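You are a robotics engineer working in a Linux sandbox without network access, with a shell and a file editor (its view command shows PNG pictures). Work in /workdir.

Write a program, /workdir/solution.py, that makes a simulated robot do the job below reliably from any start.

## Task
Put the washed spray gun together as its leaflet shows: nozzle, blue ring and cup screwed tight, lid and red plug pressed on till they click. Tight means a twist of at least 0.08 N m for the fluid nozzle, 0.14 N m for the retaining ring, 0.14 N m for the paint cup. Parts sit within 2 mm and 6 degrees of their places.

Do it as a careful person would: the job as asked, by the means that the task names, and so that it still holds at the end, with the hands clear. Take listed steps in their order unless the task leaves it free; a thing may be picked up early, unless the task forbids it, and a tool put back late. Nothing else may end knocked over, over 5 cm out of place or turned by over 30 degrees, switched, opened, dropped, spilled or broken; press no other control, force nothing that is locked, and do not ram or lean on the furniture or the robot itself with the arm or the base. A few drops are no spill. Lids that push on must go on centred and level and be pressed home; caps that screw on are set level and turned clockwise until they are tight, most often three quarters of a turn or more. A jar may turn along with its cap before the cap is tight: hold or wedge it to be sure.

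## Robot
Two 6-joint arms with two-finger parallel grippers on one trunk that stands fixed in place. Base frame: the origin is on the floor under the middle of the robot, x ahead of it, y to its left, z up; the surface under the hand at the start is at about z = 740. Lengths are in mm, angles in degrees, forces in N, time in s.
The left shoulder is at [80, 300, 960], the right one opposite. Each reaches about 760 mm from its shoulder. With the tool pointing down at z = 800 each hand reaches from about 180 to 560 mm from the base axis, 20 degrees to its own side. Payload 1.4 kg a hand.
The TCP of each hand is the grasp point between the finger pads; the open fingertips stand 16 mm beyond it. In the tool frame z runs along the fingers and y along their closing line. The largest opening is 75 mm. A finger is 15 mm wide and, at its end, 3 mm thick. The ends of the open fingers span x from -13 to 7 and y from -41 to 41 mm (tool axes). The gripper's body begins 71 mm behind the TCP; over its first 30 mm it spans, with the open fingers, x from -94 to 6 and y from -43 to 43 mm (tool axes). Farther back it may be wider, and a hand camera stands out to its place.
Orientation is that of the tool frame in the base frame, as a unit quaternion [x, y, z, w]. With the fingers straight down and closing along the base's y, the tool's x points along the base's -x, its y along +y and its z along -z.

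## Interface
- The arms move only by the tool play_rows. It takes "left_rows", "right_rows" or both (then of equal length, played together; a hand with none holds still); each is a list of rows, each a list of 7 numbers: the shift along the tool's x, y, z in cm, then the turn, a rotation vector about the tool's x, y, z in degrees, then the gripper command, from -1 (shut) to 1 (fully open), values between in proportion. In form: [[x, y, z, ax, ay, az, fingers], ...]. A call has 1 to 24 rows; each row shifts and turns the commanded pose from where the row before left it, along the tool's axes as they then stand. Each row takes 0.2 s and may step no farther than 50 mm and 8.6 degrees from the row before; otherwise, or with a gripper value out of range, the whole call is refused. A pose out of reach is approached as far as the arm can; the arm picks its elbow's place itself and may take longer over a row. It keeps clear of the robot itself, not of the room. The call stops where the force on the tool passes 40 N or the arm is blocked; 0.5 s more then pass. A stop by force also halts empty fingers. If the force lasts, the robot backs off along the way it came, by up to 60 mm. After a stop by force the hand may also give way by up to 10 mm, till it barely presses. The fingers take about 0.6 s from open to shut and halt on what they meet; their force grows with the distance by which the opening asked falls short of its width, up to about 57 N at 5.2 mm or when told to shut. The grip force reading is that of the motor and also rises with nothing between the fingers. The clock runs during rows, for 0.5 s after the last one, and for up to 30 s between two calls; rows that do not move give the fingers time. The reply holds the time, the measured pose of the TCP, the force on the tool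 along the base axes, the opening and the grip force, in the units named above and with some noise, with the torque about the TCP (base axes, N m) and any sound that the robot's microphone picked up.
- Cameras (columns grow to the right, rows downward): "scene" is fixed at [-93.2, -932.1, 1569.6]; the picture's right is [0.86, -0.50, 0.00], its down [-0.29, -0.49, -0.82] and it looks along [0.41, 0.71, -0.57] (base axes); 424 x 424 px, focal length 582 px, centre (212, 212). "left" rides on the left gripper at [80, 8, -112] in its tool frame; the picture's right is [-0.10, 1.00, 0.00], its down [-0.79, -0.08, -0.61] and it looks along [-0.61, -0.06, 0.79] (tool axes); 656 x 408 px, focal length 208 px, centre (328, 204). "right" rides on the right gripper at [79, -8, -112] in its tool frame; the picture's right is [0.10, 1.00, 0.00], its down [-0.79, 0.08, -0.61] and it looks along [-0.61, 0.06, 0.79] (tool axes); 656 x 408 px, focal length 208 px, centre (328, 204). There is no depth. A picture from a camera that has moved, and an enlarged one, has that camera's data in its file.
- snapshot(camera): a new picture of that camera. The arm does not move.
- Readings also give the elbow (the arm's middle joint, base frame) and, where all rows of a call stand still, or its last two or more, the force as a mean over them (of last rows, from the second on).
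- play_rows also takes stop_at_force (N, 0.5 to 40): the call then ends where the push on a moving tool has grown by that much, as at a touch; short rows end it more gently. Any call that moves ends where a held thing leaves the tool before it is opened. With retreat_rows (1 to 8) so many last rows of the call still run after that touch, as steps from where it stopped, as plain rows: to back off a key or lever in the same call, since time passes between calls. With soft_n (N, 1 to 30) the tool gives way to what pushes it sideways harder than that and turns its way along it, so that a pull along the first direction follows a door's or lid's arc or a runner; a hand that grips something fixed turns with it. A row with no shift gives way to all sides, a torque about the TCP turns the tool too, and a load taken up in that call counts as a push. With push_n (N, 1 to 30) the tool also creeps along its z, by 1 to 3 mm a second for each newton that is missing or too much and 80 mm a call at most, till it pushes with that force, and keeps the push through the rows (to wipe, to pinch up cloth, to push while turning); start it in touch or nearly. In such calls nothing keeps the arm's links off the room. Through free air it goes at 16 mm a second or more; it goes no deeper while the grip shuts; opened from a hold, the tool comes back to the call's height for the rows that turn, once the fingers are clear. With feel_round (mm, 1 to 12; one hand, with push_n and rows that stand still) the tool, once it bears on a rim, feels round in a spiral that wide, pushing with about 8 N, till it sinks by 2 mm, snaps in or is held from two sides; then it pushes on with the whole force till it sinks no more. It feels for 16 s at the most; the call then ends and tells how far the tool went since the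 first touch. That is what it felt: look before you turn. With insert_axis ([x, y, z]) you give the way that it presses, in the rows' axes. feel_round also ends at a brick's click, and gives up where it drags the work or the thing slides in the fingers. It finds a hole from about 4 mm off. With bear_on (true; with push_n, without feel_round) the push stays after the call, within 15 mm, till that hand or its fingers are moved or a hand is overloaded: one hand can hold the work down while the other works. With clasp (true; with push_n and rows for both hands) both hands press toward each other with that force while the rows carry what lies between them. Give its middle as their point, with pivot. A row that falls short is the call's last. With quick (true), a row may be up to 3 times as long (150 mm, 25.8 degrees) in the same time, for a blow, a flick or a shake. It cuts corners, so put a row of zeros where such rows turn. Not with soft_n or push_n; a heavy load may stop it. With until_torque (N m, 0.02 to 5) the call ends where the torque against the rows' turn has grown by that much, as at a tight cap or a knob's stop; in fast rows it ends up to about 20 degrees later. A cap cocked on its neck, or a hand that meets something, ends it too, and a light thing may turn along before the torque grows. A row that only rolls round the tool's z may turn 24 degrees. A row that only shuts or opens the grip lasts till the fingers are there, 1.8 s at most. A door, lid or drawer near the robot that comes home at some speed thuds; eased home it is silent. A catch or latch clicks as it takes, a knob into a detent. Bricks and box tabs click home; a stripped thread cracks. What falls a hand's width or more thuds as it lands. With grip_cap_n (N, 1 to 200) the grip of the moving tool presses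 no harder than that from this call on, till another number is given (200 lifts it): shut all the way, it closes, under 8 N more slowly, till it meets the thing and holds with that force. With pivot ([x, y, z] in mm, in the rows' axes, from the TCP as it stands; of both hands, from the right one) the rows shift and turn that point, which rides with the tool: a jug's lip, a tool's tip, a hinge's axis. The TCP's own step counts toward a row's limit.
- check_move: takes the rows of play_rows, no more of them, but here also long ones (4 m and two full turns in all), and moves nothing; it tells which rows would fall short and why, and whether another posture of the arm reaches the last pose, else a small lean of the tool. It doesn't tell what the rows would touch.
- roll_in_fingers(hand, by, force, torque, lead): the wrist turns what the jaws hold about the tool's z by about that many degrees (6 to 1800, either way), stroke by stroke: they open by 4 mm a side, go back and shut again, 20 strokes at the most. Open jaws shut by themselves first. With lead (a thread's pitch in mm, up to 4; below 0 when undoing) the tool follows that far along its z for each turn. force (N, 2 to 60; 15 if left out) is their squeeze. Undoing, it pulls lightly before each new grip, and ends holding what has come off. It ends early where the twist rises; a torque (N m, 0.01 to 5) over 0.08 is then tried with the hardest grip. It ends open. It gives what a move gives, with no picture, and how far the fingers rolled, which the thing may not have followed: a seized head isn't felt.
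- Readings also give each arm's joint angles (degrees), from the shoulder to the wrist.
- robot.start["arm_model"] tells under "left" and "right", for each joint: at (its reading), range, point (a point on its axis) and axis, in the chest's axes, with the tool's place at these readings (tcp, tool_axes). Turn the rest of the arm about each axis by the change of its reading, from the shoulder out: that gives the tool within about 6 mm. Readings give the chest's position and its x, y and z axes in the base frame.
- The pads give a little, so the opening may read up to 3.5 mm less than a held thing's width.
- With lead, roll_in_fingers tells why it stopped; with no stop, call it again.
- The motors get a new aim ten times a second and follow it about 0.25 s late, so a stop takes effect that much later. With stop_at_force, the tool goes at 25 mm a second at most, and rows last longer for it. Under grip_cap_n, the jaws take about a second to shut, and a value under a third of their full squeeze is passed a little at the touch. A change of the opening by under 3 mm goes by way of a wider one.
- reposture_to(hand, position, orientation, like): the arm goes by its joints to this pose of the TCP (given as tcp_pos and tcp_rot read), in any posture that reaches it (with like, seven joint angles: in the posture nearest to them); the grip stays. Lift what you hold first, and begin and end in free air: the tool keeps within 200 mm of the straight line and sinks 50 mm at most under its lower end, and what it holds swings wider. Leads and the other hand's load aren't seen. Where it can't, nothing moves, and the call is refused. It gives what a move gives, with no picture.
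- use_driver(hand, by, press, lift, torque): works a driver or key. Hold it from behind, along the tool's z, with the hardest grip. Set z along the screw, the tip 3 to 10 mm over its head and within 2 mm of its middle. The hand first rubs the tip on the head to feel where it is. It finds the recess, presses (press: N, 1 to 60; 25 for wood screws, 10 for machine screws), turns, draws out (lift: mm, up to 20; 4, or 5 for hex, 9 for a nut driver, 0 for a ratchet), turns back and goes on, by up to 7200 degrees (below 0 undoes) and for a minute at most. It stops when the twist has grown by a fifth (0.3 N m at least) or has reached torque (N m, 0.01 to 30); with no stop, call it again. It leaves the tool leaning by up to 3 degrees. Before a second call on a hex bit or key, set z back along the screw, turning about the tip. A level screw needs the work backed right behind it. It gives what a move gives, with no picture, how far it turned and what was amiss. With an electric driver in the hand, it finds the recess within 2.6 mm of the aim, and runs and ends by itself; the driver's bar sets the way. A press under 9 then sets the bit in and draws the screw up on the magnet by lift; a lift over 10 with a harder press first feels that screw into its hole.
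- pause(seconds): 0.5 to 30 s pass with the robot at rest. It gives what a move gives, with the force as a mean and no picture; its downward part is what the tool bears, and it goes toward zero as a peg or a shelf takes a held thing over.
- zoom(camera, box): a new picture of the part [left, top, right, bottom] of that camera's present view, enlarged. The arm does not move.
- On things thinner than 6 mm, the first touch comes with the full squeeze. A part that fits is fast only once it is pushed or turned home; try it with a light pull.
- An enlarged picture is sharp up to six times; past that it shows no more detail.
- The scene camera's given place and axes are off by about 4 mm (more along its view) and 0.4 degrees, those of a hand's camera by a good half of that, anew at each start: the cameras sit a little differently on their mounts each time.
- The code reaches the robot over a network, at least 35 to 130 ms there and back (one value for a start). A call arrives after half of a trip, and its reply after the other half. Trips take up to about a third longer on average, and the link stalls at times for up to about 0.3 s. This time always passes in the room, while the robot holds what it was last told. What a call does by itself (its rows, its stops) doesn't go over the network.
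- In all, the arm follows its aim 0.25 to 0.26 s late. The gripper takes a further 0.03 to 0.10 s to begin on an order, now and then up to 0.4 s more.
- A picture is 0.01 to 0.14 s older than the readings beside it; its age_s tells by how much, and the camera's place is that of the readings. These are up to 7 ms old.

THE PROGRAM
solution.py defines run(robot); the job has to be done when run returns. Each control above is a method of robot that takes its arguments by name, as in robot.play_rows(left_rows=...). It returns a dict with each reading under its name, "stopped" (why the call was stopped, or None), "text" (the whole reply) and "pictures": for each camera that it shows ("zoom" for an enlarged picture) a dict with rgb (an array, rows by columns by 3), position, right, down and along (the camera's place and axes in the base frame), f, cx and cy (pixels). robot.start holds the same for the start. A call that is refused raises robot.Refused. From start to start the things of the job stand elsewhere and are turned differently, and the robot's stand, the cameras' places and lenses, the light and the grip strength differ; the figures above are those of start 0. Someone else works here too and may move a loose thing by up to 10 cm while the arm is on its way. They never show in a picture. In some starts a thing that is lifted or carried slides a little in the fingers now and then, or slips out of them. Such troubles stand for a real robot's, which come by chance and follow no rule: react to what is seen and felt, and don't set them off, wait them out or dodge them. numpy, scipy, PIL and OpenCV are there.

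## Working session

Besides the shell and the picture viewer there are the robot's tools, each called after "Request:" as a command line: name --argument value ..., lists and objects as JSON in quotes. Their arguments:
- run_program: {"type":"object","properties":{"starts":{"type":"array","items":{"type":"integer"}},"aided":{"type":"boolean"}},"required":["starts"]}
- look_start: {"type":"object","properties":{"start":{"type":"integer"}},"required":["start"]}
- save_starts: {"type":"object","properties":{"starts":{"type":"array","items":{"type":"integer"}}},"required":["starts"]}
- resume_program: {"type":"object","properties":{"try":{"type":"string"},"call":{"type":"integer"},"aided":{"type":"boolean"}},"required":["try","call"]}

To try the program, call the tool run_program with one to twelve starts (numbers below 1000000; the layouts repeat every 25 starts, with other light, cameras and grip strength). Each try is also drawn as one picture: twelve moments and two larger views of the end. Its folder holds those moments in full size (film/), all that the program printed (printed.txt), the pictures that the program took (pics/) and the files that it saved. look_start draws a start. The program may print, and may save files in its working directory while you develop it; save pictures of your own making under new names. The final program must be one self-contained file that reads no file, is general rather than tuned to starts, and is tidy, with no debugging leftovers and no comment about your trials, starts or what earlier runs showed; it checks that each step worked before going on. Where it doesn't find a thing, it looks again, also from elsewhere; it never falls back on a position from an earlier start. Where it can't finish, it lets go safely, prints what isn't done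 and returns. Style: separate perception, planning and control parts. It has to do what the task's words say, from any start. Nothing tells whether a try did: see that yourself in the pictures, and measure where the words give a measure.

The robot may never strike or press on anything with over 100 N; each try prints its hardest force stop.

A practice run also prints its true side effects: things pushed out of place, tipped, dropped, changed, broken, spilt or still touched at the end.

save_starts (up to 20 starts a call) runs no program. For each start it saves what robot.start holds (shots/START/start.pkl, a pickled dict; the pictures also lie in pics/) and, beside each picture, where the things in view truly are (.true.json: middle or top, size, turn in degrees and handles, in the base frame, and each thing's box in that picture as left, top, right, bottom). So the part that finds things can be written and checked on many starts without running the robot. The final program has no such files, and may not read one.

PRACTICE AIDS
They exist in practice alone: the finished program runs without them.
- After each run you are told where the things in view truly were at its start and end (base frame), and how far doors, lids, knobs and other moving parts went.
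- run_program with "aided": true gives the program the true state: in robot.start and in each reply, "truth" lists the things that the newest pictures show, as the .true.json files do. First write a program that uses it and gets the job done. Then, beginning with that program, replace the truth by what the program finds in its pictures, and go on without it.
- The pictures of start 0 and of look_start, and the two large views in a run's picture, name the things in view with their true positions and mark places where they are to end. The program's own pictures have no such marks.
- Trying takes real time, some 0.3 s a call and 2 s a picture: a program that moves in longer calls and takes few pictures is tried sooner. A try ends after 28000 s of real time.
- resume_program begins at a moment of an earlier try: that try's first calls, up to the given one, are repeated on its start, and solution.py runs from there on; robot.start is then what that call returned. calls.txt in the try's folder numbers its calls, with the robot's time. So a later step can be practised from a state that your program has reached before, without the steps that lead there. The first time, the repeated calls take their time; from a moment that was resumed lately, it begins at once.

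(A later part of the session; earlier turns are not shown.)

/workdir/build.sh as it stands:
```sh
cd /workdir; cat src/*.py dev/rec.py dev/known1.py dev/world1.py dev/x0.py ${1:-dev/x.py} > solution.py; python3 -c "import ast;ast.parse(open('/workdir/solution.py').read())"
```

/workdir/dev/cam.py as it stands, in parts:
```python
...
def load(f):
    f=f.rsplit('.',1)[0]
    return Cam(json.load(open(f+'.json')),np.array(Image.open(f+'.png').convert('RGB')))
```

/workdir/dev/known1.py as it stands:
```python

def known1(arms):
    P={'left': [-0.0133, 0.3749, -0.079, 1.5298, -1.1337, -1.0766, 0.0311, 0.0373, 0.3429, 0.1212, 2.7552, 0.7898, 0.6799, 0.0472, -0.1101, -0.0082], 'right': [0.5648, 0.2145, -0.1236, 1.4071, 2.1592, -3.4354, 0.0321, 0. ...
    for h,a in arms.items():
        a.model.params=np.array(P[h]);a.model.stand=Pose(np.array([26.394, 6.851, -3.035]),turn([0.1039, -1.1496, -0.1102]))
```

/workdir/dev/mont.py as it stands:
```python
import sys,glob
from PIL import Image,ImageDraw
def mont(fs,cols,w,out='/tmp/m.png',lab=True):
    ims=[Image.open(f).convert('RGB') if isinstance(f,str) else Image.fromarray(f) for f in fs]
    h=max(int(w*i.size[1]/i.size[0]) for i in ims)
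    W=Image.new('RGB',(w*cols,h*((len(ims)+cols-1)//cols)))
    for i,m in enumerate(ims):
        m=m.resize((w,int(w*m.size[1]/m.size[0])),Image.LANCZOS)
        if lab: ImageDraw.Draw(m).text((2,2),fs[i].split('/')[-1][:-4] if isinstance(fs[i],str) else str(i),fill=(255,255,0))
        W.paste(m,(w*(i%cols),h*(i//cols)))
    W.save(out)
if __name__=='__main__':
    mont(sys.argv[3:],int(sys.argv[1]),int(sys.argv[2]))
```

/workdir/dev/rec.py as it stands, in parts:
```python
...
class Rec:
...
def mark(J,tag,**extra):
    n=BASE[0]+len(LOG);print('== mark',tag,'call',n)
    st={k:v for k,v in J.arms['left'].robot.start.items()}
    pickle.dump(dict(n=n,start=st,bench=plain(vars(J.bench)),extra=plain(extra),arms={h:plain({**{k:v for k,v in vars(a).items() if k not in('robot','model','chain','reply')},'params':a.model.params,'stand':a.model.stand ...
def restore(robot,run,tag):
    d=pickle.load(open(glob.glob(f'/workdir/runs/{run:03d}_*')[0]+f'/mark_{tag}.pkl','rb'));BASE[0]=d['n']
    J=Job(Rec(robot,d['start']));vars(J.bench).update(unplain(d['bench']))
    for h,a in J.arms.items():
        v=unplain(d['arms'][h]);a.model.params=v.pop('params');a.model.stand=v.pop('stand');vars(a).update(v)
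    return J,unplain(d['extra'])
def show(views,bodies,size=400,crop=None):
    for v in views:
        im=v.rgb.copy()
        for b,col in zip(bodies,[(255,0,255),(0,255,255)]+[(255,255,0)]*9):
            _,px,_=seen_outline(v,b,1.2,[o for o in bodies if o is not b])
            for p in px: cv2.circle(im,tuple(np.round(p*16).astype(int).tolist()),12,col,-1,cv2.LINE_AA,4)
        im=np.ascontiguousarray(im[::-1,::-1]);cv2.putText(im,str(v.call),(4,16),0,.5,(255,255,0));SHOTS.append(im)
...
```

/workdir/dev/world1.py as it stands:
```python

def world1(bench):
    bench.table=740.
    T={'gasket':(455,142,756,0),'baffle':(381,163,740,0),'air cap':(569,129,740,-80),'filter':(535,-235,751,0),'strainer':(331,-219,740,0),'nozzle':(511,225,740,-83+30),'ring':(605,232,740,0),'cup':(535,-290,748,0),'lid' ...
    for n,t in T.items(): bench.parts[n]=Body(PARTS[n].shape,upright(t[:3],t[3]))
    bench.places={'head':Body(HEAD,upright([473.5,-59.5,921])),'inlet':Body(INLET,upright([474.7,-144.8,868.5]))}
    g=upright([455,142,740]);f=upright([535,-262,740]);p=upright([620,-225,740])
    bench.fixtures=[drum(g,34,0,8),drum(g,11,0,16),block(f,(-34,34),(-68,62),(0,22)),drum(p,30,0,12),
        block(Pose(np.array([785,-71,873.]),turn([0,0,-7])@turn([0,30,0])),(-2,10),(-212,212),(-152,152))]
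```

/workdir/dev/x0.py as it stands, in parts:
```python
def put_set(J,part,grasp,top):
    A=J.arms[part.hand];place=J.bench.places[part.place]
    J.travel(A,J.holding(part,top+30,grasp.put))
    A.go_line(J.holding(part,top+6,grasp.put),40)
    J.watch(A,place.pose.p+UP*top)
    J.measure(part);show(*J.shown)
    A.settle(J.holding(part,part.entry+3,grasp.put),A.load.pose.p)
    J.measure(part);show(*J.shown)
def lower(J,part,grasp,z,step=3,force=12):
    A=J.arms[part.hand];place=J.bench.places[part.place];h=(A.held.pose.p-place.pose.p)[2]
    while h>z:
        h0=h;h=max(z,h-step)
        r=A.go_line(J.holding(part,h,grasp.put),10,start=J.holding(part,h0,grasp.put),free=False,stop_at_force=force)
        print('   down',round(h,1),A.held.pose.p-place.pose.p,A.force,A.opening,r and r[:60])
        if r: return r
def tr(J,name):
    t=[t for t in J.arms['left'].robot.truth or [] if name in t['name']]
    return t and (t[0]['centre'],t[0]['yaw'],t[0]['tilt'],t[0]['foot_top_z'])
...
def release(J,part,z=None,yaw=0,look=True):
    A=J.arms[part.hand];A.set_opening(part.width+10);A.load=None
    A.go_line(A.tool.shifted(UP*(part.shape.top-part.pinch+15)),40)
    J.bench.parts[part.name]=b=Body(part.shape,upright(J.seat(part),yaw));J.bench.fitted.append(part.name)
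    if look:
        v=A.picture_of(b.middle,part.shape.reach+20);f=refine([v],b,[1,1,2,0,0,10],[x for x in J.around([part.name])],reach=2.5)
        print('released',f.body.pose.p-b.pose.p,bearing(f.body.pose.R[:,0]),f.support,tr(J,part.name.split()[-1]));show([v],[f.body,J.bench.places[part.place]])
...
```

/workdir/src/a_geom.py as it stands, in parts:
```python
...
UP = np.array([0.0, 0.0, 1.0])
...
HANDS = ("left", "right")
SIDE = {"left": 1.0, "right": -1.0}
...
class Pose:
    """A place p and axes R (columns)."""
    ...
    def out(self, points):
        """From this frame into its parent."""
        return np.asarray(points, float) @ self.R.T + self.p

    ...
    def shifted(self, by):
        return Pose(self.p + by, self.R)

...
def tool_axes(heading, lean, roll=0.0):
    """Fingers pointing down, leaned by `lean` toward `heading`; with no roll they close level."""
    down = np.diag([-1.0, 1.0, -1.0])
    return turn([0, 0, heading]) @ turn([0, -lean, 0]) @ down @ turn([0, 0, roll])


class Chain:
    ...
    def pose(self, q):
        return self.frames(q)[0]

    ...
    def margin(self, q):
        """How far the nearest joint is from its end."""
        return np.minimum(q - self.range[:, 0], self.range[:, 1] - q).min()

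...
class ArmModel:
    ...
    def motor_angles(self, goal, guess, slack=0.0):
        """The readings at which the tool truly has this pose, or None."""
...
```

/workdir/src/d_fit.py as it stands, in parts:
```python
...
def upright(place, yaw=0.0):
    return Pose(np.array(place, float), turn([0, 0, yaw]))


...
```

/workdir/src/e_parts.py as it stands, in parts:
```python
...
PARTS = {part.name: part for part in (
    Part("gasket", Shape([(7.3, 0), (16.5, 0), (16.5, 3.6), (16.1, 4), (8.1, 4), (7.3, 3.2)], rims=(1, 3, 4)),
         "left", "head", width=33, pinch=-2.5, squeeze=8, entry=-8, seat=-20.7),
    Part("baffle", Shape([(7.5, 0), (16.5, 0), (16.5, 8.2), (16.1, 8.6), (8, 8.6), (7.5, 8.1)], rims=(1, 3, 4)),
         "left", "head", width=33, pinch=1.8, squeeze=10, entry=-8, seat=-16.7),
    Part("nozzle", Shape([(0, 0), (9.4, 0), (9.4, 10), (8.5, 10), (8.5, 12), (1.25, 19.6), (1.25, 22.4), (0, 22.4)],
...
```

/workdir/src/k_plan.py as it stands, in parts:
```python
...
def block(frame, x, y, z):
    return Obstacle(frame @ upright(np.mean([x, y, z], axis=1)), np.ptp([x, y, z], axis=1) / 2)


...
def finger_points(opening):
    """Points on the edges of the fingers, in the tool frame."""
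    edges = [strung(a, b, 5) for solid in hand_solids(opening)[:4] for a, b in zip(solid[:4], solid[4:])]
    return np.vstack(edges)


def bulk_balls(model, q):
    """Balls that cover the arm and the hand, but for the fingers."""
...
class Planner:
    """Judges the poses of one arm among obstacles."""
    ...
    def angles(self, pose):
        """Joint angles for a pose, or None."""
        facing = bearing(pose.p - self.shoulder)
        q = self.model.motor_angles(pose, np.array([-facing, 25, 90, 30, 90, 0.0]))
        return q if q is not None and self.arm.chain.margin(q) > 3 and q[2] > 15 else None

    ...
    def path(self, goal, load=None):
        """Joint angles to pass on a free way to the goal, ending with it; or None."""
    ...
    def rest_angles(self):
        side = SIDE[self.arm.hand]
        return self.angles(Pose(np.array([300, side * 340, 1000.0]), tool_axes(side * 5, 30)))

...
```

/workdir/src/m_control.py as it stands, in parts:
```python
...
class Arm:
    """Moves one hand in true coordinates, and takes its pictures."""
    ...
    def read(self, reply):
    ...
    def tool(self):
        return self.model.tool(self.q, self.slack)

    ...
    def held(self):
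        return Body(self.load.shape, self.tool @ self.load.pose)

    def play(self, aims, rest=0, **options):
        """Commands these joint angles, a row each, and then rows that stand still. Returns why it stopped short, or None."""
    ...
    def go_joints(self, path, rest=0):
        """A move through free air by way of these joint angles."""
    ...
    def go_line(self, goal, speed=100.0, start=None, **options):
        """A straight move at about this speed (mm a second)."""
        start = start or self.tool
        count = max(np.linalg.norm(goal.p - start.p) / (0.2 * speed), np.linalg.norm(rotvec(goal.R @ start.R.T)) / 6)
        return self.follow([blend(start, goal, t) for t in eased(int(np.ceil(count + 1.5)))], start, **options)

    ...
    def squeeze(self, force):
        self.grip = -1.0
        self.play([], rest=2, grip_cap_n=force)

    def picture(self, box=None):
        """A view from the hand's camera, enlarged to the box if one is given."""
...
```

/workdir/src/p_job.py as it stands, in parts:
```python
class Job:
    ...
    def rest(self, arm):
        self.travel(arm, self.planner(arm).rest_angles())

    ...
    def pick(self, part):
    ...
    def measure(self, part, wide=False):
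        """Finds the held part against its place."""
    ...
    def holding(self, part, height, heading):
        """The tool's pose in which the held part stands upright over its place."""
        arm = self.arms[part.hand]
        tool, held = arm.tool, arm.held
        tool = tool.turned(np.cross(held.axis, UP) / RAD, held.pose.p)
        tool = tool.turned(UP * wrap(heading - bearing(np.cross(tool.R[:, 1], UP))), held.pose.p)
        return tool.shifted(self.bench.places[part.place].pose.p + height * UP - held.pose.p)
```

```bash
cd /workdir && cat > dev/x.py <<'EOF'
def experiment(robot):
    J,e=restore(robot,21,'lid_on');L,R=J.arms['left'],J.arms['right'];grasp=e['grasp']
    part=PARTS['lid'];print(grasp,R.force,R.held.pose.p-J.bench.places['inlet'].pose.p)
    R.squeeze(50)
    start=J.holding(part,67.8,grasp.put)
    for k in range(1,10):
        r=R.play([R.model.motor_angles(R.model.tool(R.aim,0).shifted(-UP*2),R.aim)],rest=2)
        print(k,R.held.pose.p-J.bench.places['inlet'].pose.p,R.force,R.opening,tr(J,'lid'),r)
        if r or 'click' in R.reply['text']: break
    print(R.reply['text'][-400:]); print([k for k in R.reply])
    J.measure(part);show(*J.shown);print(tr(J,'lid'))
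    mark(J,'lid_pressed',grasp=grasp)
EOF
sh build.sh; ls runs | tail -3; tail -5 runs/021_start1/printed.txt; cat dev/lib.py dev/shots.py dev/track.py dev/calls.py
```

```text
019_start1
020_start1
021_start1
  place right [-0.17 -0.37 -0.4 ] 0.77 241
  place left [-1.89 -0.11  1.13] 0.75 265
  part [ 0.39 -0.   68.47] moved [-1.19 -0.52  0.44] tilt [0.84 0.73] 0.82 730
([476.0, -145.0, 947.0], -68.0, 1, [936.0, 959.0])
== mark lid_on call 529
import glob,pickle,json,os,sys,time
_ns=globals()
for _f in sorted(glob.glob('/workdir/src/*.py')): exec(compile(open(_f).read(),_f,'exec'),_ns)
from PIL import Image
np.set_printoptions(precision=2,suppress=True,linewidth=200)
sys.path.insert(0,'/workdir/dev')
from mont import mont
def lastrun(): return sorted(glob.glob('/workdir/runs/*'))[-1]
def rundir(n): return glob.glob(f'/workdir/runs/{int(n):03d}_*')[0]
def loadrun(n,imgs=True):
    run=rundir(n);D=pickle.load(open(run+'/log.pkl','rb'));fs=[f for f in sorted(glob.glob(run+'/pics/*.png'),key=lambda f:int(os.path.basename(f).split('_')[0])) if not os.path.basename(f).startswith('000_')]
    fs=fs[len(fs)-len(D['views']):];V=[]
    for d,f in zip(D['views'],fs):
        v=View(np.array(Image.open(f).convert('RGB')) if imgs else None,d['f'],d['centre'],d['hand'],d['q'],d['slack'],d['opening'],Pose(*d['tool']),Pose(*d['camera']));v.file=f;v.call=d['call'];V.append(v)
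    return D,V
def draw(v,bodies,others=(),col=(255,0,255),up=1,crop=None):
    im=cv2.resize(v.rgb,None,fx=up,fy=up,interpolation=cv2.INTER_CUBIC)
    for b in bodies:
        _,px,_=seen_outline(v,b,.7,[o for o in list(others)+list(bodies) if o is not b])
        for p in (px+.5)*up-.5: cv2.circle(im,tuple(np.round(p*16).astype(int).tolist()),16,col,-1,cv2.LINE_AA,4)
    if crop:
        c,d=v.project(bodies[0].middle);r=crop*v.f/d*up;c=c*up
        im=cv2.warpAffine(im,np.array([[1,0,r-c[0]],[0,1,r-c[1]]]),(int(2*r),int(2*r)))
    return im
import sys,glob;sys.path.insert(0,'/workdir/dev')
from lib import rundir
from mont import mont
fs=sorted(glob.glob(rundir(sys.argv[1])+'/shot*.jpg'));a=[int(x) for x in sys.argv[2:]]+[None]*4
fs=fs[a[0]:a[1]];mont(fs,a[2] or 4,a[3] or 400,lab=False);print(len(fs))
import sys;sys.path.insert(0,'/workdir/dev')
from lib import *
D=pickle.load(open(rundir(sys.argv[1])+'/log.pkl','rb'));last=None
for i,(n,k,r) in enumerate(D['log']):
    s=[(t['centre'],t['yaw'],t['tilt']) for w in sys.argv[2:] for t in r.get('truth') or [] if w in t['name']]
    if s!=last and s: print(i+1,*['%s %d t%d |'%(np.array(c,int),y,t) for c,y,t in s])
    last=s
import sys;sys.path.insert(0,'/workdir/dev')
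from lib import *
run=rundir(sys.argv[1]);D=pickle.load(open(run+'/log.pkl','rb'));a,b=int(sys.argv[2]),int(sys.argv[3]);base=int(sys.argv[4]) if len(sys.argv)>4 else 0
for i in range(a-base,b-base+1):
    n,k,r=D['log'][i-1]
    h='left' if 'left_rows' in k else 'right' if 'right_rows' in k else None
    if not h: print(i+base,n);continue
    print(i+base,h,len(k[h+'_rows']),{x:y for x,y in k.items() if 'rows' not in x},r[h+'_tcp_pos'],r[h+'_joint angles'],r[h+'_force'],r[h+'_wrist_torque'],r[h+'_opening'],[l for l in r['text'].split('\n') if l.split(':')[0] not in r and 'allow a turn' not in l])
```

Request:
resume_program --try "021_start1" --call 529 --aided true

```text
start 1: the program ran to its end; ended at 916 s after 12 calls; force stops 0; side effects: gun lid is still touched; picture: runs/022_start1/film.png
truly, at the start (base frame, mm): head gasket middle [455.0, 142.0, 758.0], turned -90.0 degrees; air baffle middle [381.0, 163.0, 744.0], turned -104.0 degrees; air cap middle [569.0, 129.0, 757.0], turned -80.0 degrees; stick filter middle [535.0, -235.0, 765.0], turned -90.0 degrees; paint strainer middle [331.0, -219.0, 750.0], turned -86.0 degrees; fluid nozzle middle [511.0, 225.0, 751.0], turned -83.0 degrees; retaining ring middle [605.0, 232.0, 752.0], turned -81.0 degrees; paint cup middle [535.0, -290.0, 790.0], turned -90.0 degrees; cup lid middle [360.0, -335.0, 751.0], turned -95.0 degrees; vent plug middle [620.0, -225.0, 755.0], turned -90.0 degrees; holly diamond middle [500.0, 300.0, 746.0], turned -7.0 degrees; walnut diamond middle [495.0, 370.0, 746.0], turned 5.0 degrees; walnut diamond middle [610.0, 300.0, 746.0], turned 3.0 degrees; holly diamond middle [605.0, 370.0, 746.0], turned -4.0 degrees; padauk square middle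 [705.0, 295.0, 746.0], turned -95.0 degrees; candle stand top middle [590.0, 545.0, 753.0], turned -90.0 degrees
truly, at the end (base frame, mm): air cap middle [476.0, -60.0, 930.0], turned -162.0 degrees; paint strainer middle [476.0, -145.0, 939.0], turned -79.0 degrees; retaining ring middle [475.0, -60.0, 908.0], turned 118.0 degrees; paint cup middle [475.0, -145.0, 898.0], turned -71.0 degrees; cup lid middle [475.0, -145.0, 946.0], turned -68.0 degrees; vent plug middle [620.0, -225.0, 755.0], turned -90.0 degrees; spray gun leaflet middle [785.0, -71.0, 873.0], turned -96.0 degrees
Grasp(take=np.float64(-6.654425046006596), lean=30, put=np.float64(20.518183243496324), span=(np.float64(-49.481816756503676), np.float64(90.51818324349632))) [2.2 1.9 3.1] [ 0.39 -0.   68.47]
1 [ 1.58 -0.13 67.7 ] [2.6 2.  6.8] 56.0 ([476.0, -145.0, 947.0], -68.0, 1, [935.0, 959.0]) None
2 [ 1.53 -0.2  67.1 ] [1.3 0.1 9.2] 56.0 ([476.0, -145.0, 947.0], -68.0, 1, [935.0, 958.0]) None
3 [ 1.63 -0.24 66.74] [ 0.4  0.4 10.6] 56.0 ([476.0, -145.0, 947.0], -68.0, 1, [935.0, 958.0]) None
4 [ 1.95 -0.11 65.74] [-1.8 -0.5 13. ] 56.0 ([476.0, -145.0, 946.0], -68.0, 1, [935.0, 958.0]) None
   >> 535 heard: snap
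5 [ 1.27 -0.36 64.84] [-6.9 -2.  14.3] 56.0 ([475.0, -145.0, 946.0], -68.0, 1, [935.0, 957.0]) None
6 [ 1.24 -0.64 64.46] [-4.9 -0.1 17.7] 56.0 ([475.0, -145.0, 946.0], -68.0, 0, [935.0, 957.0]) None
7 [ 1.31 -0.72 64.06] [-5.6 -1.2 20.6] 56.0 ([475.0, -145.0, 946.0], -68.0, 0, [935.0, 957.0]) None
8 [ 1.41 -0.67 63.66] [-7.4 -1.6 21.8] 56.0 ([475.0, -145.0, 946.0], -68.0, 0, [935.0, 957.0]) None
9 [ 1.2  -0.58 62.14] [-7.8 -2.2 23.5] 56.0 ([475.0, -145.0, 946.0], -68.0, 0, [935.0, 957.0]) None
ght_mean force: [-7.81, -1.64, 23.39]
right_wrist_torque: [-0.43, 0.06, -0.13]
right_opening: 56.0
right_gripper_force: 45.2
right_joint angles: [18.9, 16.4, 0.0, 95.2, 35.2, 86.0, 3.0]
right_elbow: [149.0, -268.9, 1213.0]
right joints allow a turn about the tool's z of: [120.0, -120.0]
chest position: [-0.5, 0.1, 960.0]
chest axes: [[1.0, 0.0, 0.0006], [0.0, 1.0, -0.0001], [-0.0006, 0.0001, 1.0]]
['stopped', 'text', 't', 'left_tcp_pos', 'left_tcp_rot', 'left_force', 'left_mean force', 'left_wrist_torque', 'left_opening', 'left_gripper_force', 'left_joint angles', 'left_elbow', 'right_tcp_pos', 'right_tcp_rot', 'right_force', 'right_mean force', 'right_wrist_torque', 'right_opening', 'right_gripper_force', 'right_joint angles', 'right_elbow', "right joints allow a turn about the tool's z of", 'chest position', 'chest axes', 'truth', 'pictures']
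  place right [-0.5  -1.57 -0.81] 0.47 511
  place left [-1.7  -0.09  2.48] 0.5 338
  part [ 0.39  0.05 63.09] moved [-0.81  0.63  0.96] tilt [0.67 0.06] 0.64 721
([475.0, -145.0, 946.0], -68.0, 0, [935.0, 957.0])
== mark lid_pressed call 541
```

```bash
cd /workdir && python3 dev/shots.py 22 0 2 2 700
```

```text
2
```

View /tmp/m.png

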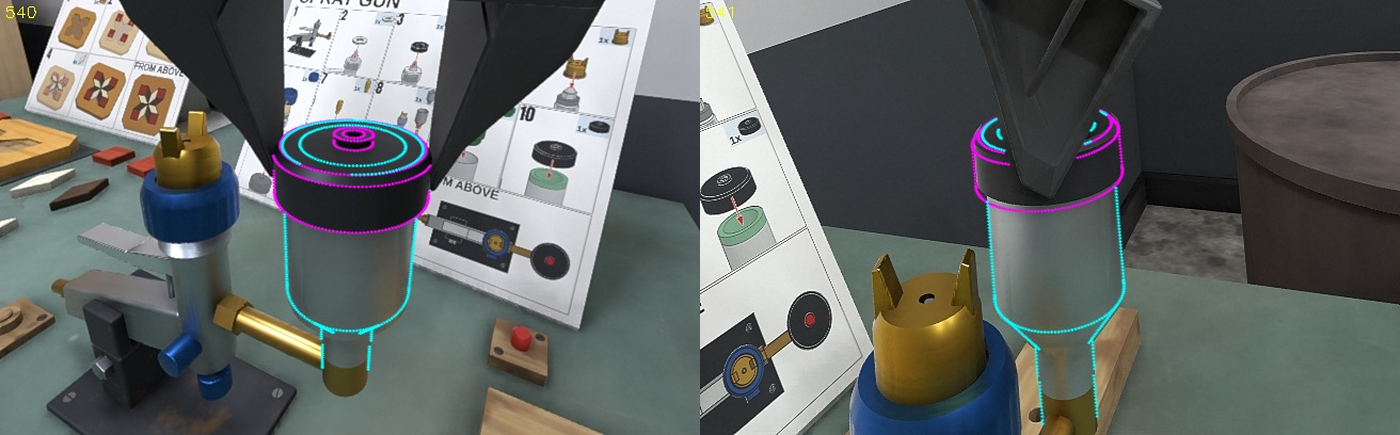

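```bash
cd /workdir && cat > dev/x.py <<'EOF'
def experiment(robot):
    J,e=restore(robot,22,'lid_pressed');L,R=J.arms['left'],J.arms['right'];grasp=e['grasp']
    part=PARTS['lid'];part.seat=66.3
    R.go_line(R.tool.shifted(UP*2),10,free=False)
    release(J,part);mark(J,'lid_done')
    J.rest(L)
    part=PARTS['plug'];part.entry=88.5;grasp=J.pick(part);show(VIEWS[-2:],[]);print(tr(J,'plug'))
    put_set(J,part,grasp,90);mark(J,'plug',grasp=grasp);print(tr(J,'plug'))
    lower(J,part,grasp,80,step=2,force=10);print(tr(J,'plug'))
    J.measure(part);show(*J.shown)
    mark(J,'plug_on',grasp=grasp)
    for k in range(1,10):
        r=R.play([R.model.motor_angles(R.model.tool(R.aim,0).shifted(-UP*2),R.aim)],rest=2)
        print(k,R.held.pose.p-J.bench.places['inlet'].pose.p,R.force,R.opening,tr(J,'plug'),r)
        if r or 'snap' in R.reply['text'] or 'click' in R.reply['text']: break
    J.measure(part);show(*J.shown)
    release(J,part);mark(J,'plug_done')
EOF
sh build.sh
```

```text
(no output)
```

Request:
resume_program --try "022_start1" --call 541 --aided true

```text
start 1: the program ran to its end; ended at 983 s after 53 calls; force stops 0; side effects: none; picture: runs/023_start1/film.png
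truly, at the start (base frame, mm): head gasket middle [455.0, 142.0, 758.0], turned -90.0 degrees; air baffle middle [381.0, 163.0, 744.0], turned -104.0 degrees; air cap middle [569.0, 129.0, 757.0], turned -80.0 degrees; stick filter middle [535.0, -235.0, 765.0], turned -90.0 degrees; paint strainer middle [331.0, -219.0, 750.0], turned -86.0 degrees; fluid nozzle middle [511.0, 225.0, 751.0], turned -83.0 degrees; retaining ring middle [605.0, 232.0, 752.0], turned -81.0 degrees; paint cup middle [535.0, -290.0, 790.0], turned -90.0 degrees; cup lid middle [360.0, -335.0, 751.0], turned -95.0 degrees; vent plug middle [620.0, -225.0, 755.0], turned -90.0 degrees; holly diamond middle [500.0, 300.0, 746.0], turned -7.0 degrees; walnut diamond middle [495.0, 370.0, 746.0], turned 5.0 degrees; walnut diamond middle [610.0, 300.0, 746.0], turned 3.0 degrees; holly diamond middle [605.0, 370.0, 746.0], turned -4.0 degrees; padauk square middle [705.0, 295.0, 746.0], turned -95.0 degrees; candle stand top middle [590.0, 545.0, 753.0], turned -90.0 degrees
truly, at the end (base frame, mm): air cap middle [476.0, -60.0, 930.0], turned -162.0 degrees; retaining ring middle [475.0, -60.0, 908.0], turned 118.0 degrees; paint cup middle [475.0, -145.0, 898.0], turned -71.0 degrees; cup lid middle [475.0, -145.0, 946.0], turned -68.0 degrees; vent plug middle [475.0, -145.0, 960.0], turned -82.0 degrees; spray gun leaflet middle [785.0, -71.0, 873.0], turned -96.0 degrees
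481935e-21 0.86 237
None [-0.26 -0.53 -0.42]
 low [ 620.37 -225.59  746.39] 0.86 236
 settle [ 0.   -0.21  0.12]
 opening 12.8 10.6 [-2.5  0.2  1.6]
 lift None None 12.8
([621.0, -225.0, 803.0], -90.0, 0, [794.0, 812.0])
  place right [-0.25 -0.17  0.43] 0.8 661
  place left [-2.02  0.86  1.21] 0.78 757
  part [-0.13  0.35 94.86] moved [-0.37  0.19 -0.63] tilt [1.08 0.89] 0.72 216
  place right [ 0.08 -0.9   0.56] 0.8 654
  place left [-2.02  1.04  1.24] 0.76 757
  part [-0.56  0.53 92.19] moved [-1.07  0.65  0.14] tilt [ 0.39 -0.92] 0.73 216
== mark plug call 571
([475.0, -145.0, 970.0], -78.0, 1, [961.0, 979.0])
   down 90.2 [ 0.43  0.04 90.7 ] [1.  1.2 1.5] 12.8 None
   down 88.2 [-0.32 -0.15 88.61] [2.  0.6 0.9] 12.8 None
   down 86.2 [ 0.01  0.22 86.08] [3.9 1.9 1.3] 12.8 None
   down 84.2 [-0.42  0.69 84.78] [ 2.3 -0.6  1.6] 12.8 None
   >> 576 heard: snap
   down 82.2 [-0.13  0.84 82.38] [0.2 0.3 0.6] 12.8 None
   down 80.2 [ 0.13  0.42 81.97] [1.5 2.3 6.7] 12.8 None
   down 80 [ 0.23  0.4  82.08] [-0.2  0.4  3.8] 12.8 None
([475.0, -145.0, 960.0], -78.0, 1, [951.0, 969.0])
  place right [ 0.15 -0.84  0.07] 0.79 589
  place left [-1.8   1.21  1.23] 0.77 686
  part [-0.12 -0.15 82.4 ] moved [-0.35 -0.55  0.32] tilt [-0.46  0.54] 0.73 215
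== mark plug_on call 580
1 [ 0.35 -0.05 82.33] [2.1 0.4 5.6] 12.8 ([475.0, -145.0, 960.0], -79.0, 1, [951.0, 969.0]) None
2 [ 0.98  0.18 81.52] [-2.3 -0.4  8.2] 12.8 ([475.0, -145.0, 960.0], -80.0, 0, [951.0, 969.0]) None
3 [ 0.87  0.41 81.2 ] [-1.2 -1.2 11.7] 12.8 ([475.0, -145.0, 960.0], -80.0, 0, [951.0, 969.0]) None
4 [ 0.81  0.35 80.59] [-1.1 -0.8 13.3] 12.8 ([475.0, -145.0, 960.0], -80.0, 0, [951.0, 969.0]) None
5 [ 0.77  0.54 79.76] [-3.9 -2.7 16.5] 12.8 ([475.0, -145.0, 960.0], -80.0, 0, [951.0, 969.0]) None
6 [ 0.84  0.52 79.36] [-5.5 -1.9 17.8] 12.8 ([475.0, -145.0, 960.0], -80.0, 0, [951.0, 969.0]) None
7 [ 1.    0.48 78.85] [-7.2 -2.8 20.5] 12.8 ([475.0, -145.0, 960.0], -81.0, 0, [951.0, 969.0]) None
8 [ 0.94  0.47 77.25] [-7.2 -3.3 22.1] 12.8 ([475.0, -145.0, 960.0], -81.0, 0, [951.0, 969.0]) None
9 [ 1.1   0.63 75.75] [-8.5 -3.3 23.3] 12.8 ([475.0, -145.0, 960.0], -81.0, 0, [951.0, 969.0]) None
  place right [-0.26 -0.77 -5.68] 0.68 590
  place left [-1.43  1.6   1.13] 0.77 675
  part [ 0.03  0.95 77.37] moved [-1.06  0.33  1.61] tilt [-2.59 -0.64] 0.32 116
released [-1.65  1.15 -0.43] 2.804500186089222e-19 0.9045416116714478 ([475.0, -145.0, 960.0], -82.0, 0, [951.0, 969.0])
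== mark plug_done call 594
```

```bash
cd /workdir && cat dev/e3.py dev/e3run.py dev/e4run.py dev/mont.py; ls runs; ls shots/0 shots/0/pics; for r in runs/00[4-9]* runs/01[0-3]*; do echo $r $(ls $r/pics | wc -l); done
```

```text
CAL=[(330,300,960,-10,45,0),(370,150,1030,-25,55,50),(290,130,920,-5,50,-50),(330,430,980,-45,50,60),(480,340,1000,-30,40,-40),(540,260,1010,0,60,25),(280,250,1060,15,40,-30),(330,220,880,-50,35,20),(450,420,1040,-15,65,-20),(340,80,1040,-45,45,0)]
def do_calib(R,arms):
    V=[]
    for h,A in arms.items():
        s=SIDE[h]
        for x,y,z,hd,ln,ro in CAL:
            q=A.chain.solve(Pose(np.array([x,s*y,z*1.]),tool_axes(s*hd,ln,s*ro)),A.aim)
            if q is None or A.chain.margin(q)<3: print('skip',h,x,y,z,q);continue
            r=A.go_joints(q,1)
            if r: print(r)
            V.append(A.picture())
        park(A)
    S=match_tracks(V);X,r=calibrate({h:a.model for h,a in arms.items()},V,S)
    print(len(S),np.percentile(r,[50,90]),*[a.model.params for a in arms.values()],sep='\n')
def park(A):
    A.go_joints(A.chain.solve(Pose(np.array([300,SIDE[A.hand]*360,980.]),tool_axes(SIDE[A.hand]*10,25)),A.aim))
def look(A,P,az,el,dist,off=12,rad=30):
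    P=np.array(P,float);d=np.array([np.cos(az*RAD)*np.cos(el*RAD),np.sin(az*RAD)*np.cos(el*RAD),-np.sin(el*RAD)])
    M=tool_axes(az,90-el+off-37.6);g=Pose(P-d*dist-M@A.model.mount().p,M)
    q=A.model.motor_angles(g,A.aim)
    if q is None or A.chain.margin(q)<3: print('no',P,az,el);return
    up=A.model.motor_angles(Pose(np.array([330,SIDE[A.hand]*200,990.]),tool_axes(-SIDE[A.hand]*20,35)),A.aim)
    A.go_joints(up);r=A.go_joints(q,1)
    if r: print(r)
    A.picture_of(P,rad)
def run(robot):
    R=Rec(robot);arms={h:Arm(R,h) for h in HANDS};L,A=arms['left'],arms['right']
    do_calib(R,arms)
    for P,az in (([455,142,758],-25),([381,163,744],-25),([569,129,757],-10),([511,225,751],-10),([605,232,752],-10)):
        look(L,P,az,33,190,20,24);look(L,P,az,62,175,12,24)
    look(L,[472,-59,915],-35,8,190,14,30);look(L,[472,-59,915],-35,35,190,14,30);look(L,[472,-30,850],-30,20,240,10,130)
    park(L)
    look(A,[472,-59,915],40,8,190,14,30);look(A,[472,-59,915],40,40,190,14,30)
    look(A,[472,-143,875],10,8,190,14,25);look(A,[472,-143,875],30,40,190,14,25);look(A,[472,-30,850],25,25,260,10,130)
    for P,az,r in (([535,-235,765],10,20),([535,-290,790],0,55),([620,-225,755],15,20),([331,-219,750],15,32),([360,-335,751],0,35)):
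        look(A,P,az,35,220,20,r);look(A,P,az,60,200,12,r)
    q0=A.model.motor_angles(Pose(np.array([440,-100,980.]),tool_axes(30,25)),A.aim);A.go_joints(q0)
    rng=np.random.default_rng(0);T=[];g0=A.chain.pose(q0)
    for i in range(90):
        q=A.chain.solve(g0.shifted(rng.normal(size=3)*(1.5 if i%30>14 else 6)),q0);n=[1,3,6][i//30];a=A.aim.copy();qb=A.q.copy()
        A.play([a+(q-a)*(k+1)/n for k in range(n)]);T.append((a,qb,q,A.q.copy(),A.force,A.torque))
    dump(T=T,params={h:a.model.params for h,a in arms.items()})
def run(robot):
    R=Rec(robot);arms={h:Arm(R,h) for h in HANDS};L,A=arms['left'],arms['right'];known1(arms)
    park(A)
    for P,az,r in (([455,142,756],-25,20),([381,163,744],-25,20),([569,129,757],-10,25),([511,225,751],-10,20),([605,232,752],-5,26)):
        look(L,P,az,24,230,22,r);look(L,P,az-25,45,185,20,r)
    H=[483,-55,915];I=[483,-139,872]
    look(L,H,-35,2,180,14,26);look(L,H,-35,30,180,14,26)
    park(L)
    look(A,H,40,0,180,14,26);look(A,H,15,45,180,14,26)
    look(A,I,10,0,170,14,20);look(A,I,30,45,170,14,20)
    for P,az,r in (([535,-235,769],10,20),([535,-290,790],0,50),([620,-225,755],15,20),([331,-219,750],15,30),([360,-335,751],0,33)):
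        look(A,P,az,22,240,20,r);look(A,P,az+20,48,200,16,r)
    dump()
import sys,glob
from PIL import Image,ImageDraw
def mont(fs,cols,w,out='/tmp/m.png',lab=True):
    ims=[Image.open(f).convert('RGB') if isinstance(f,str) else Image.fromarray(f) for f in fs]
    h=max(int(w*i.size[1]/i.size[0]) for i in ims)
    W=Image.new('RGB',(w*cols,h*((len(ims)+cols-1)//cols)))
    for i,m in enumerate(ims):
        m=m.resize((w,int(w*m.size[1]/m.size[0])),Image.LANCZOS)
        if lab: ImageDraw.Draw(m).text((2,2),fs[i].split('/')[-1][:-4] if isinstance(fs[i],str) else str(i),fill=(255,255,0))
        W.paste(m,(w*(i%cols),h*(i//cols)))
    W.save(out)
if __name__=='__main__':
    mont(sys.argv[3:],int(sys.argv[1]),int(sys.argv[2]))
002_start0
003_start1
004_start1
005_start1
006_start1
007_start1
008_start1
009_start1
010_start1
011_start1
012_start1
013_start1
014_start1
015_start1
016_start1
017_start1
018_start1
019_start1
020_start1
021_start1
022_start1
023_start1
shots/0:
pics
start.pkl

shots/0/pics:
000_left.json
000_left.png
000_left.true.json
000_right.json
000_right.png
000_right.true.json
000_scene.json
000_scene.png
000_scene.true.json
runs/004_start1 6
runs/005_start1 6
runs/006_start1 130
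runs/007_start1 92
runs/008_start1 54
runs/009_start1 18
runs/010_start1 6
runs/011_start1 6
runs/012_start1 6
runs/013_start1 6
```

View /workdir/runs/023_start1/film.png

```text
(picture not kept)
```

```bash
cd /workdir && python3 - <<'EOF'
import sys,glob;sys.path.insert(0,'dev')
from mont import mont
from PIL import Image
import numpy as np
fs=sorted(glob.glob('runs/007_start1/pics/*.png'))
fs=[f for f in fs if 'zoom' not in f and 'scene' not in f][:20]
mont([np.array(Image.open(f).convert('RGB'))[::-1,::-1] for f in fs],4,420)
ims=[]
for s in range(12):
    for h in ('left','right'): ims.append(np.array(Image.open(f'shots/{s}/pics/000_{h}.png').convert('RGB'))[::-1,::-1])
mont(ims,4,420,'/tmp/n.png')
EOF
```

```text
(no output)
```

View /tmp/m.png

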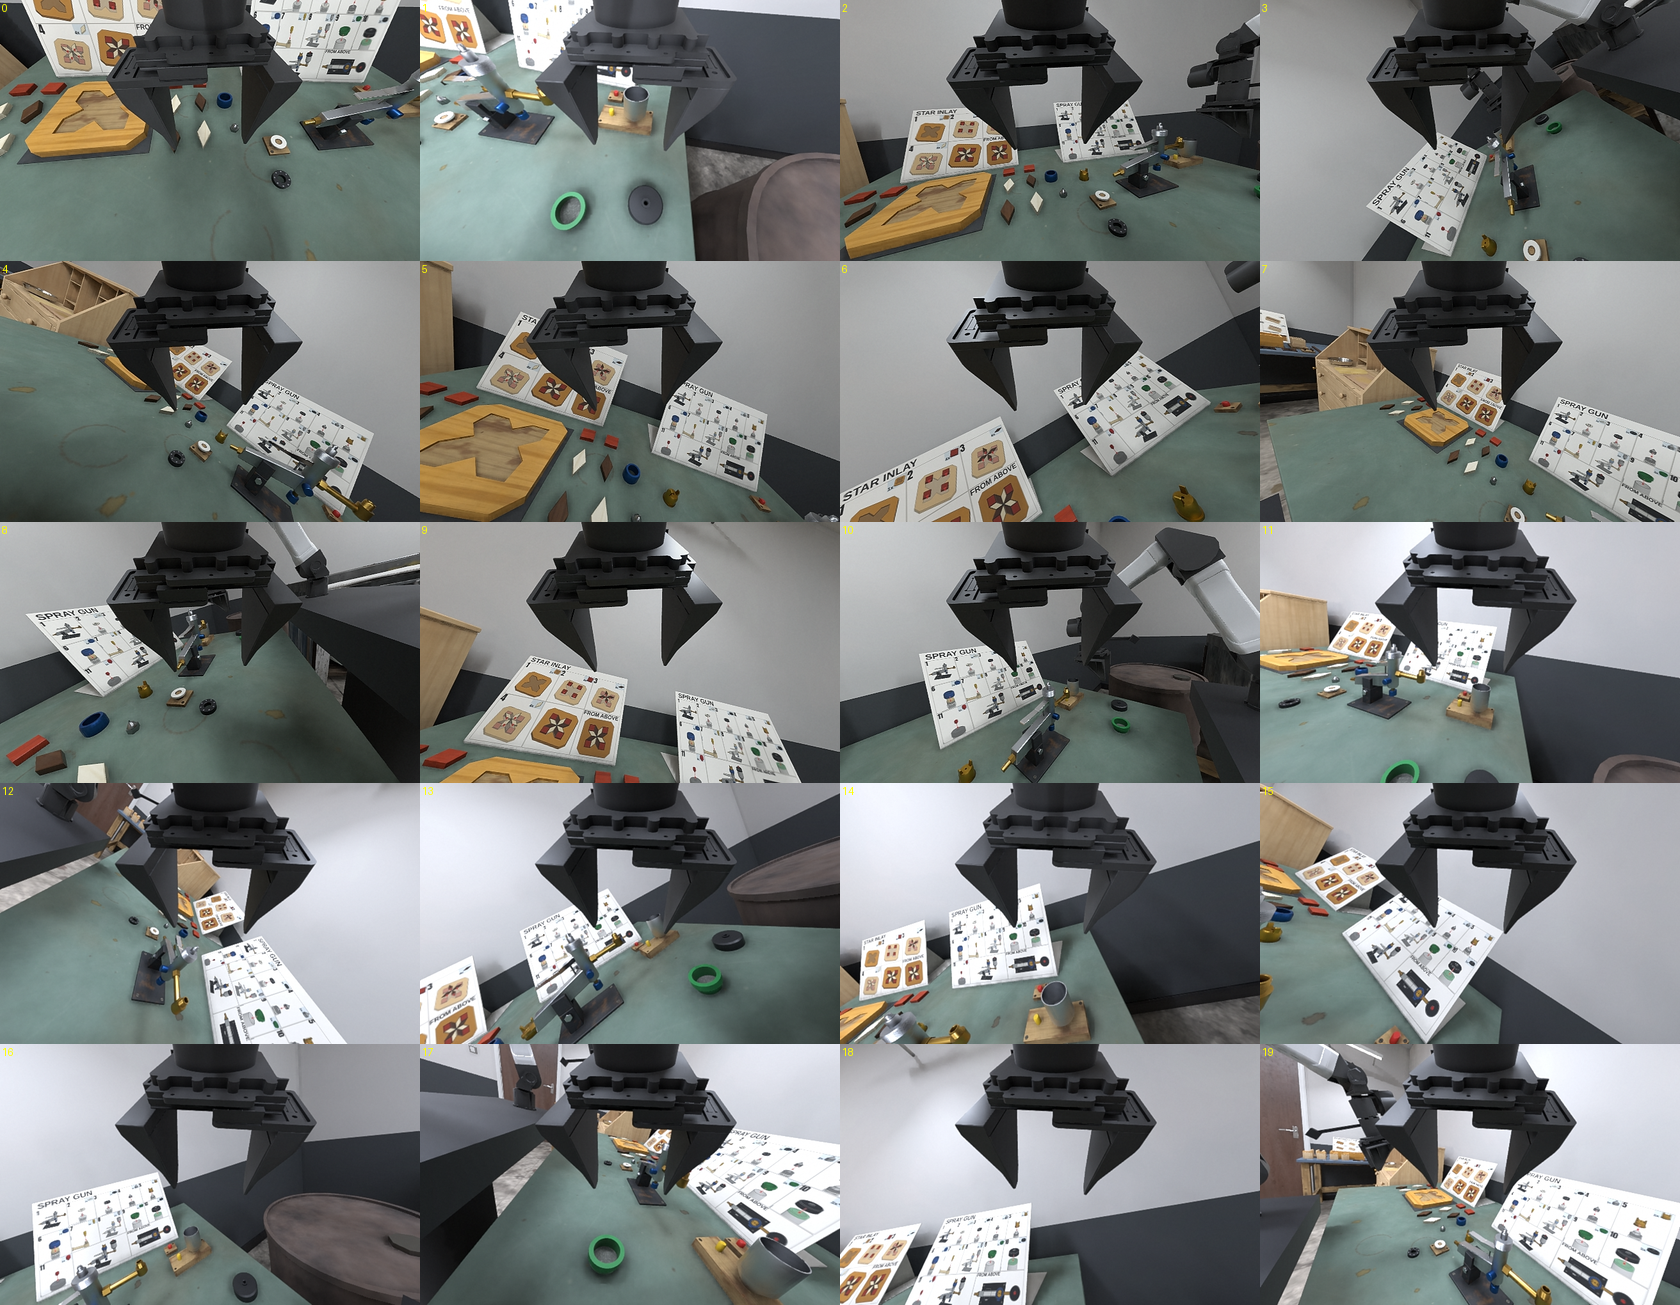

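View /tmp/n.png

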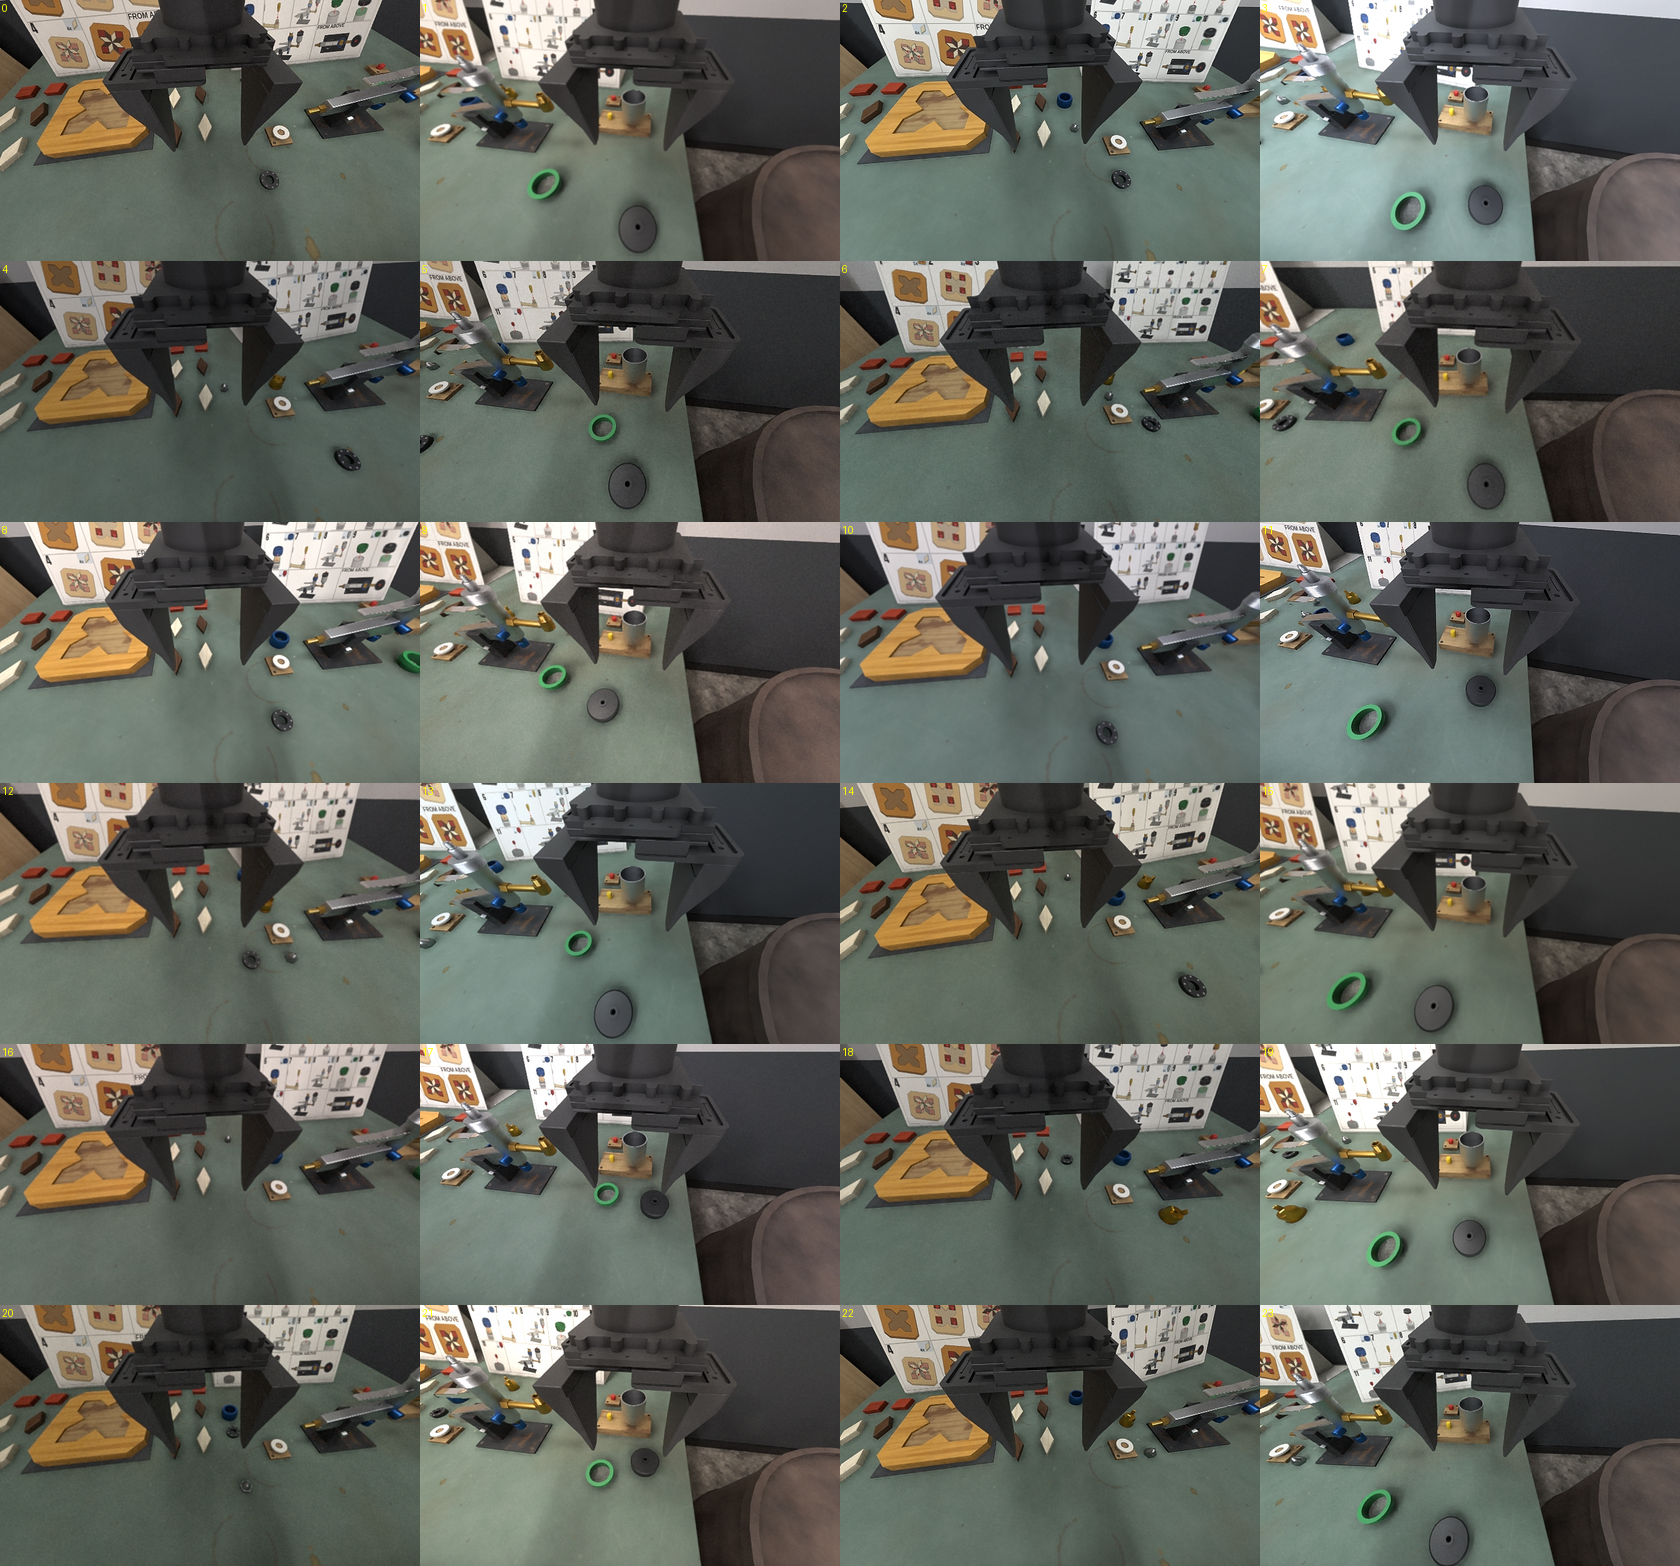

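```bash
cd /workdir && cat > dev/x.py <<'EOF'
SURVEY = ((330, 300, 960, -10, 45, 0), (370, 150, 1030, -25, 55, 50), (290, 130, 940, -5, 50, -50), (330, 140, 960, -5, 0, 0),
          (400, 50, 1000, -10, 10, 0), (340, 80, 1040, -45, 45, 0), (490, 170, 970, -5, 15, 0), (540, 260, 1010, 0, 55, 25),
          (480, 340, 1000, -30, 40, -40), (450, 400, 1020, -35, 60, -20), (380, 270, 950, -50, 20, 20), (280, 250, 1060, 15, 40, -30))
def experiment(robot):
    J=Job(Rec(robot))
    for h,A in J.arms.items():
        s=SIDE[h];P=Planner(A,[block(upright([0,0,0]),(0,1),(0,1),(0,1))])
        for x,y,z,hd,ln,ro in SURVEY:
            q=P.angles(Pose(np.array([x,s*y,z*1.]),tool_axes(s*hd,ln,s*ro)))
            if q is None: print('skip',h,x,y,z);continue
            r=A.go_joints([q],1)
            if r: print(r)
            A.picture()
        A.go_joints([P.rest_angles()])
    mark(J,'surveyed')
EOF
sh build.sh; cat > /tmp/t.py <<'EOF'
import sys;sys.path.insert(0,'/workdir/dev')
from lib import *
exec(open('/workdir/dev/x.py').read())
class R: start=pickle.load(open('/workdir/shots/0/start.pkl','rb'))
for h in HANDS:
    A=Arm(R,h);s=SIDE[h];P=Planner(A,[block(upright([0,0,0]),(0,1),(0,1),(0,1))]);q0=A.q
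    for x,y,z,hd,ln,ro in SURVEY:
        q=P.angles(Pose(np.array([x,s*y,z*1.]),tool_axes(s*hd,ln,s*ro)))
        if q is None: print('skip',x,y,z);continue
        low=min(min((c[:,2]-r).min(),A.chain.pose(k).out(finger_points(75))[:,2].min()) for k in np.linspace(q0,q,10)[3:] for c,r in [bulk_balls(A.model,k)])
        print(h,q.round(),round(A.chain.margin(q)),round(low));q0=q
EOF
python3 /tmp/t.py
```

```text
left [ -5. -31. 140.  26.  80. -10.] 35 907
left [ 35. -24. 129.  19.  98. -44.] 46 960
left [ 46. -31. 149.  19. 120.  79.] 26 908
left [28. 18. 88. 74. 90. 23.] 14 922
left [35. 38. 47. 85. 94. 25.] 3 964
left [ 36. -12. 110.  36.  84.  -6.] 52 1010
left [17. 37. 55. 71. 93. 11.] 17 959
left [  9.   9. 103.  12.  97. -20.] 72 964
left [-16.  15.  89.  45.  62.   1.] 43 973
left [-32.   7. 100.  36.  37. -29.] 35 980
left [  5.   2. 109.  54.  76. -63.] 34 932
left [ 19. -34. 116.  63. 111.  58.] 25 974
right [ -5. -32. 140.  26.  80. -10.] 35 906
right [ 35. -24. 129.  19.  98. -44.] 46 960
right [ 46. -31. 149.  19. 120.  79.] 26 908
right [28. 18. 88. 74. 90. 23.] 14 922
right [35. 38. 47. 85. 94. 25.] 3 964
right [ 36. -12. 110.  36.  84.  -6.] 52 1010
right [17. 37. 55. 71. 93. 11.] 17 959
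right [  9.   9. 103.  12.  97. -20.] 72 964
right [-16.  15.  89.  45.  62.   1.] 43 973
right [-32.   7. 100.  36.  37. -29.] 35 980
right [  5.   2. 109.  54.  76. -63.] 34 932
right [ 19. -34. 116.  63. 111.  58.] 25 974
```

```bash
cd /workdir && sed -i 's/(400, 50, 1000, -10, 10, 0)/(400, 60, 990, -10, 20, 0)/' dev/x.py && sh build.sh && python3 /tmp/t.py | sed -n 5p
```

```text
left [36. 24. 72. 65. 99. 25.] 23 954
```

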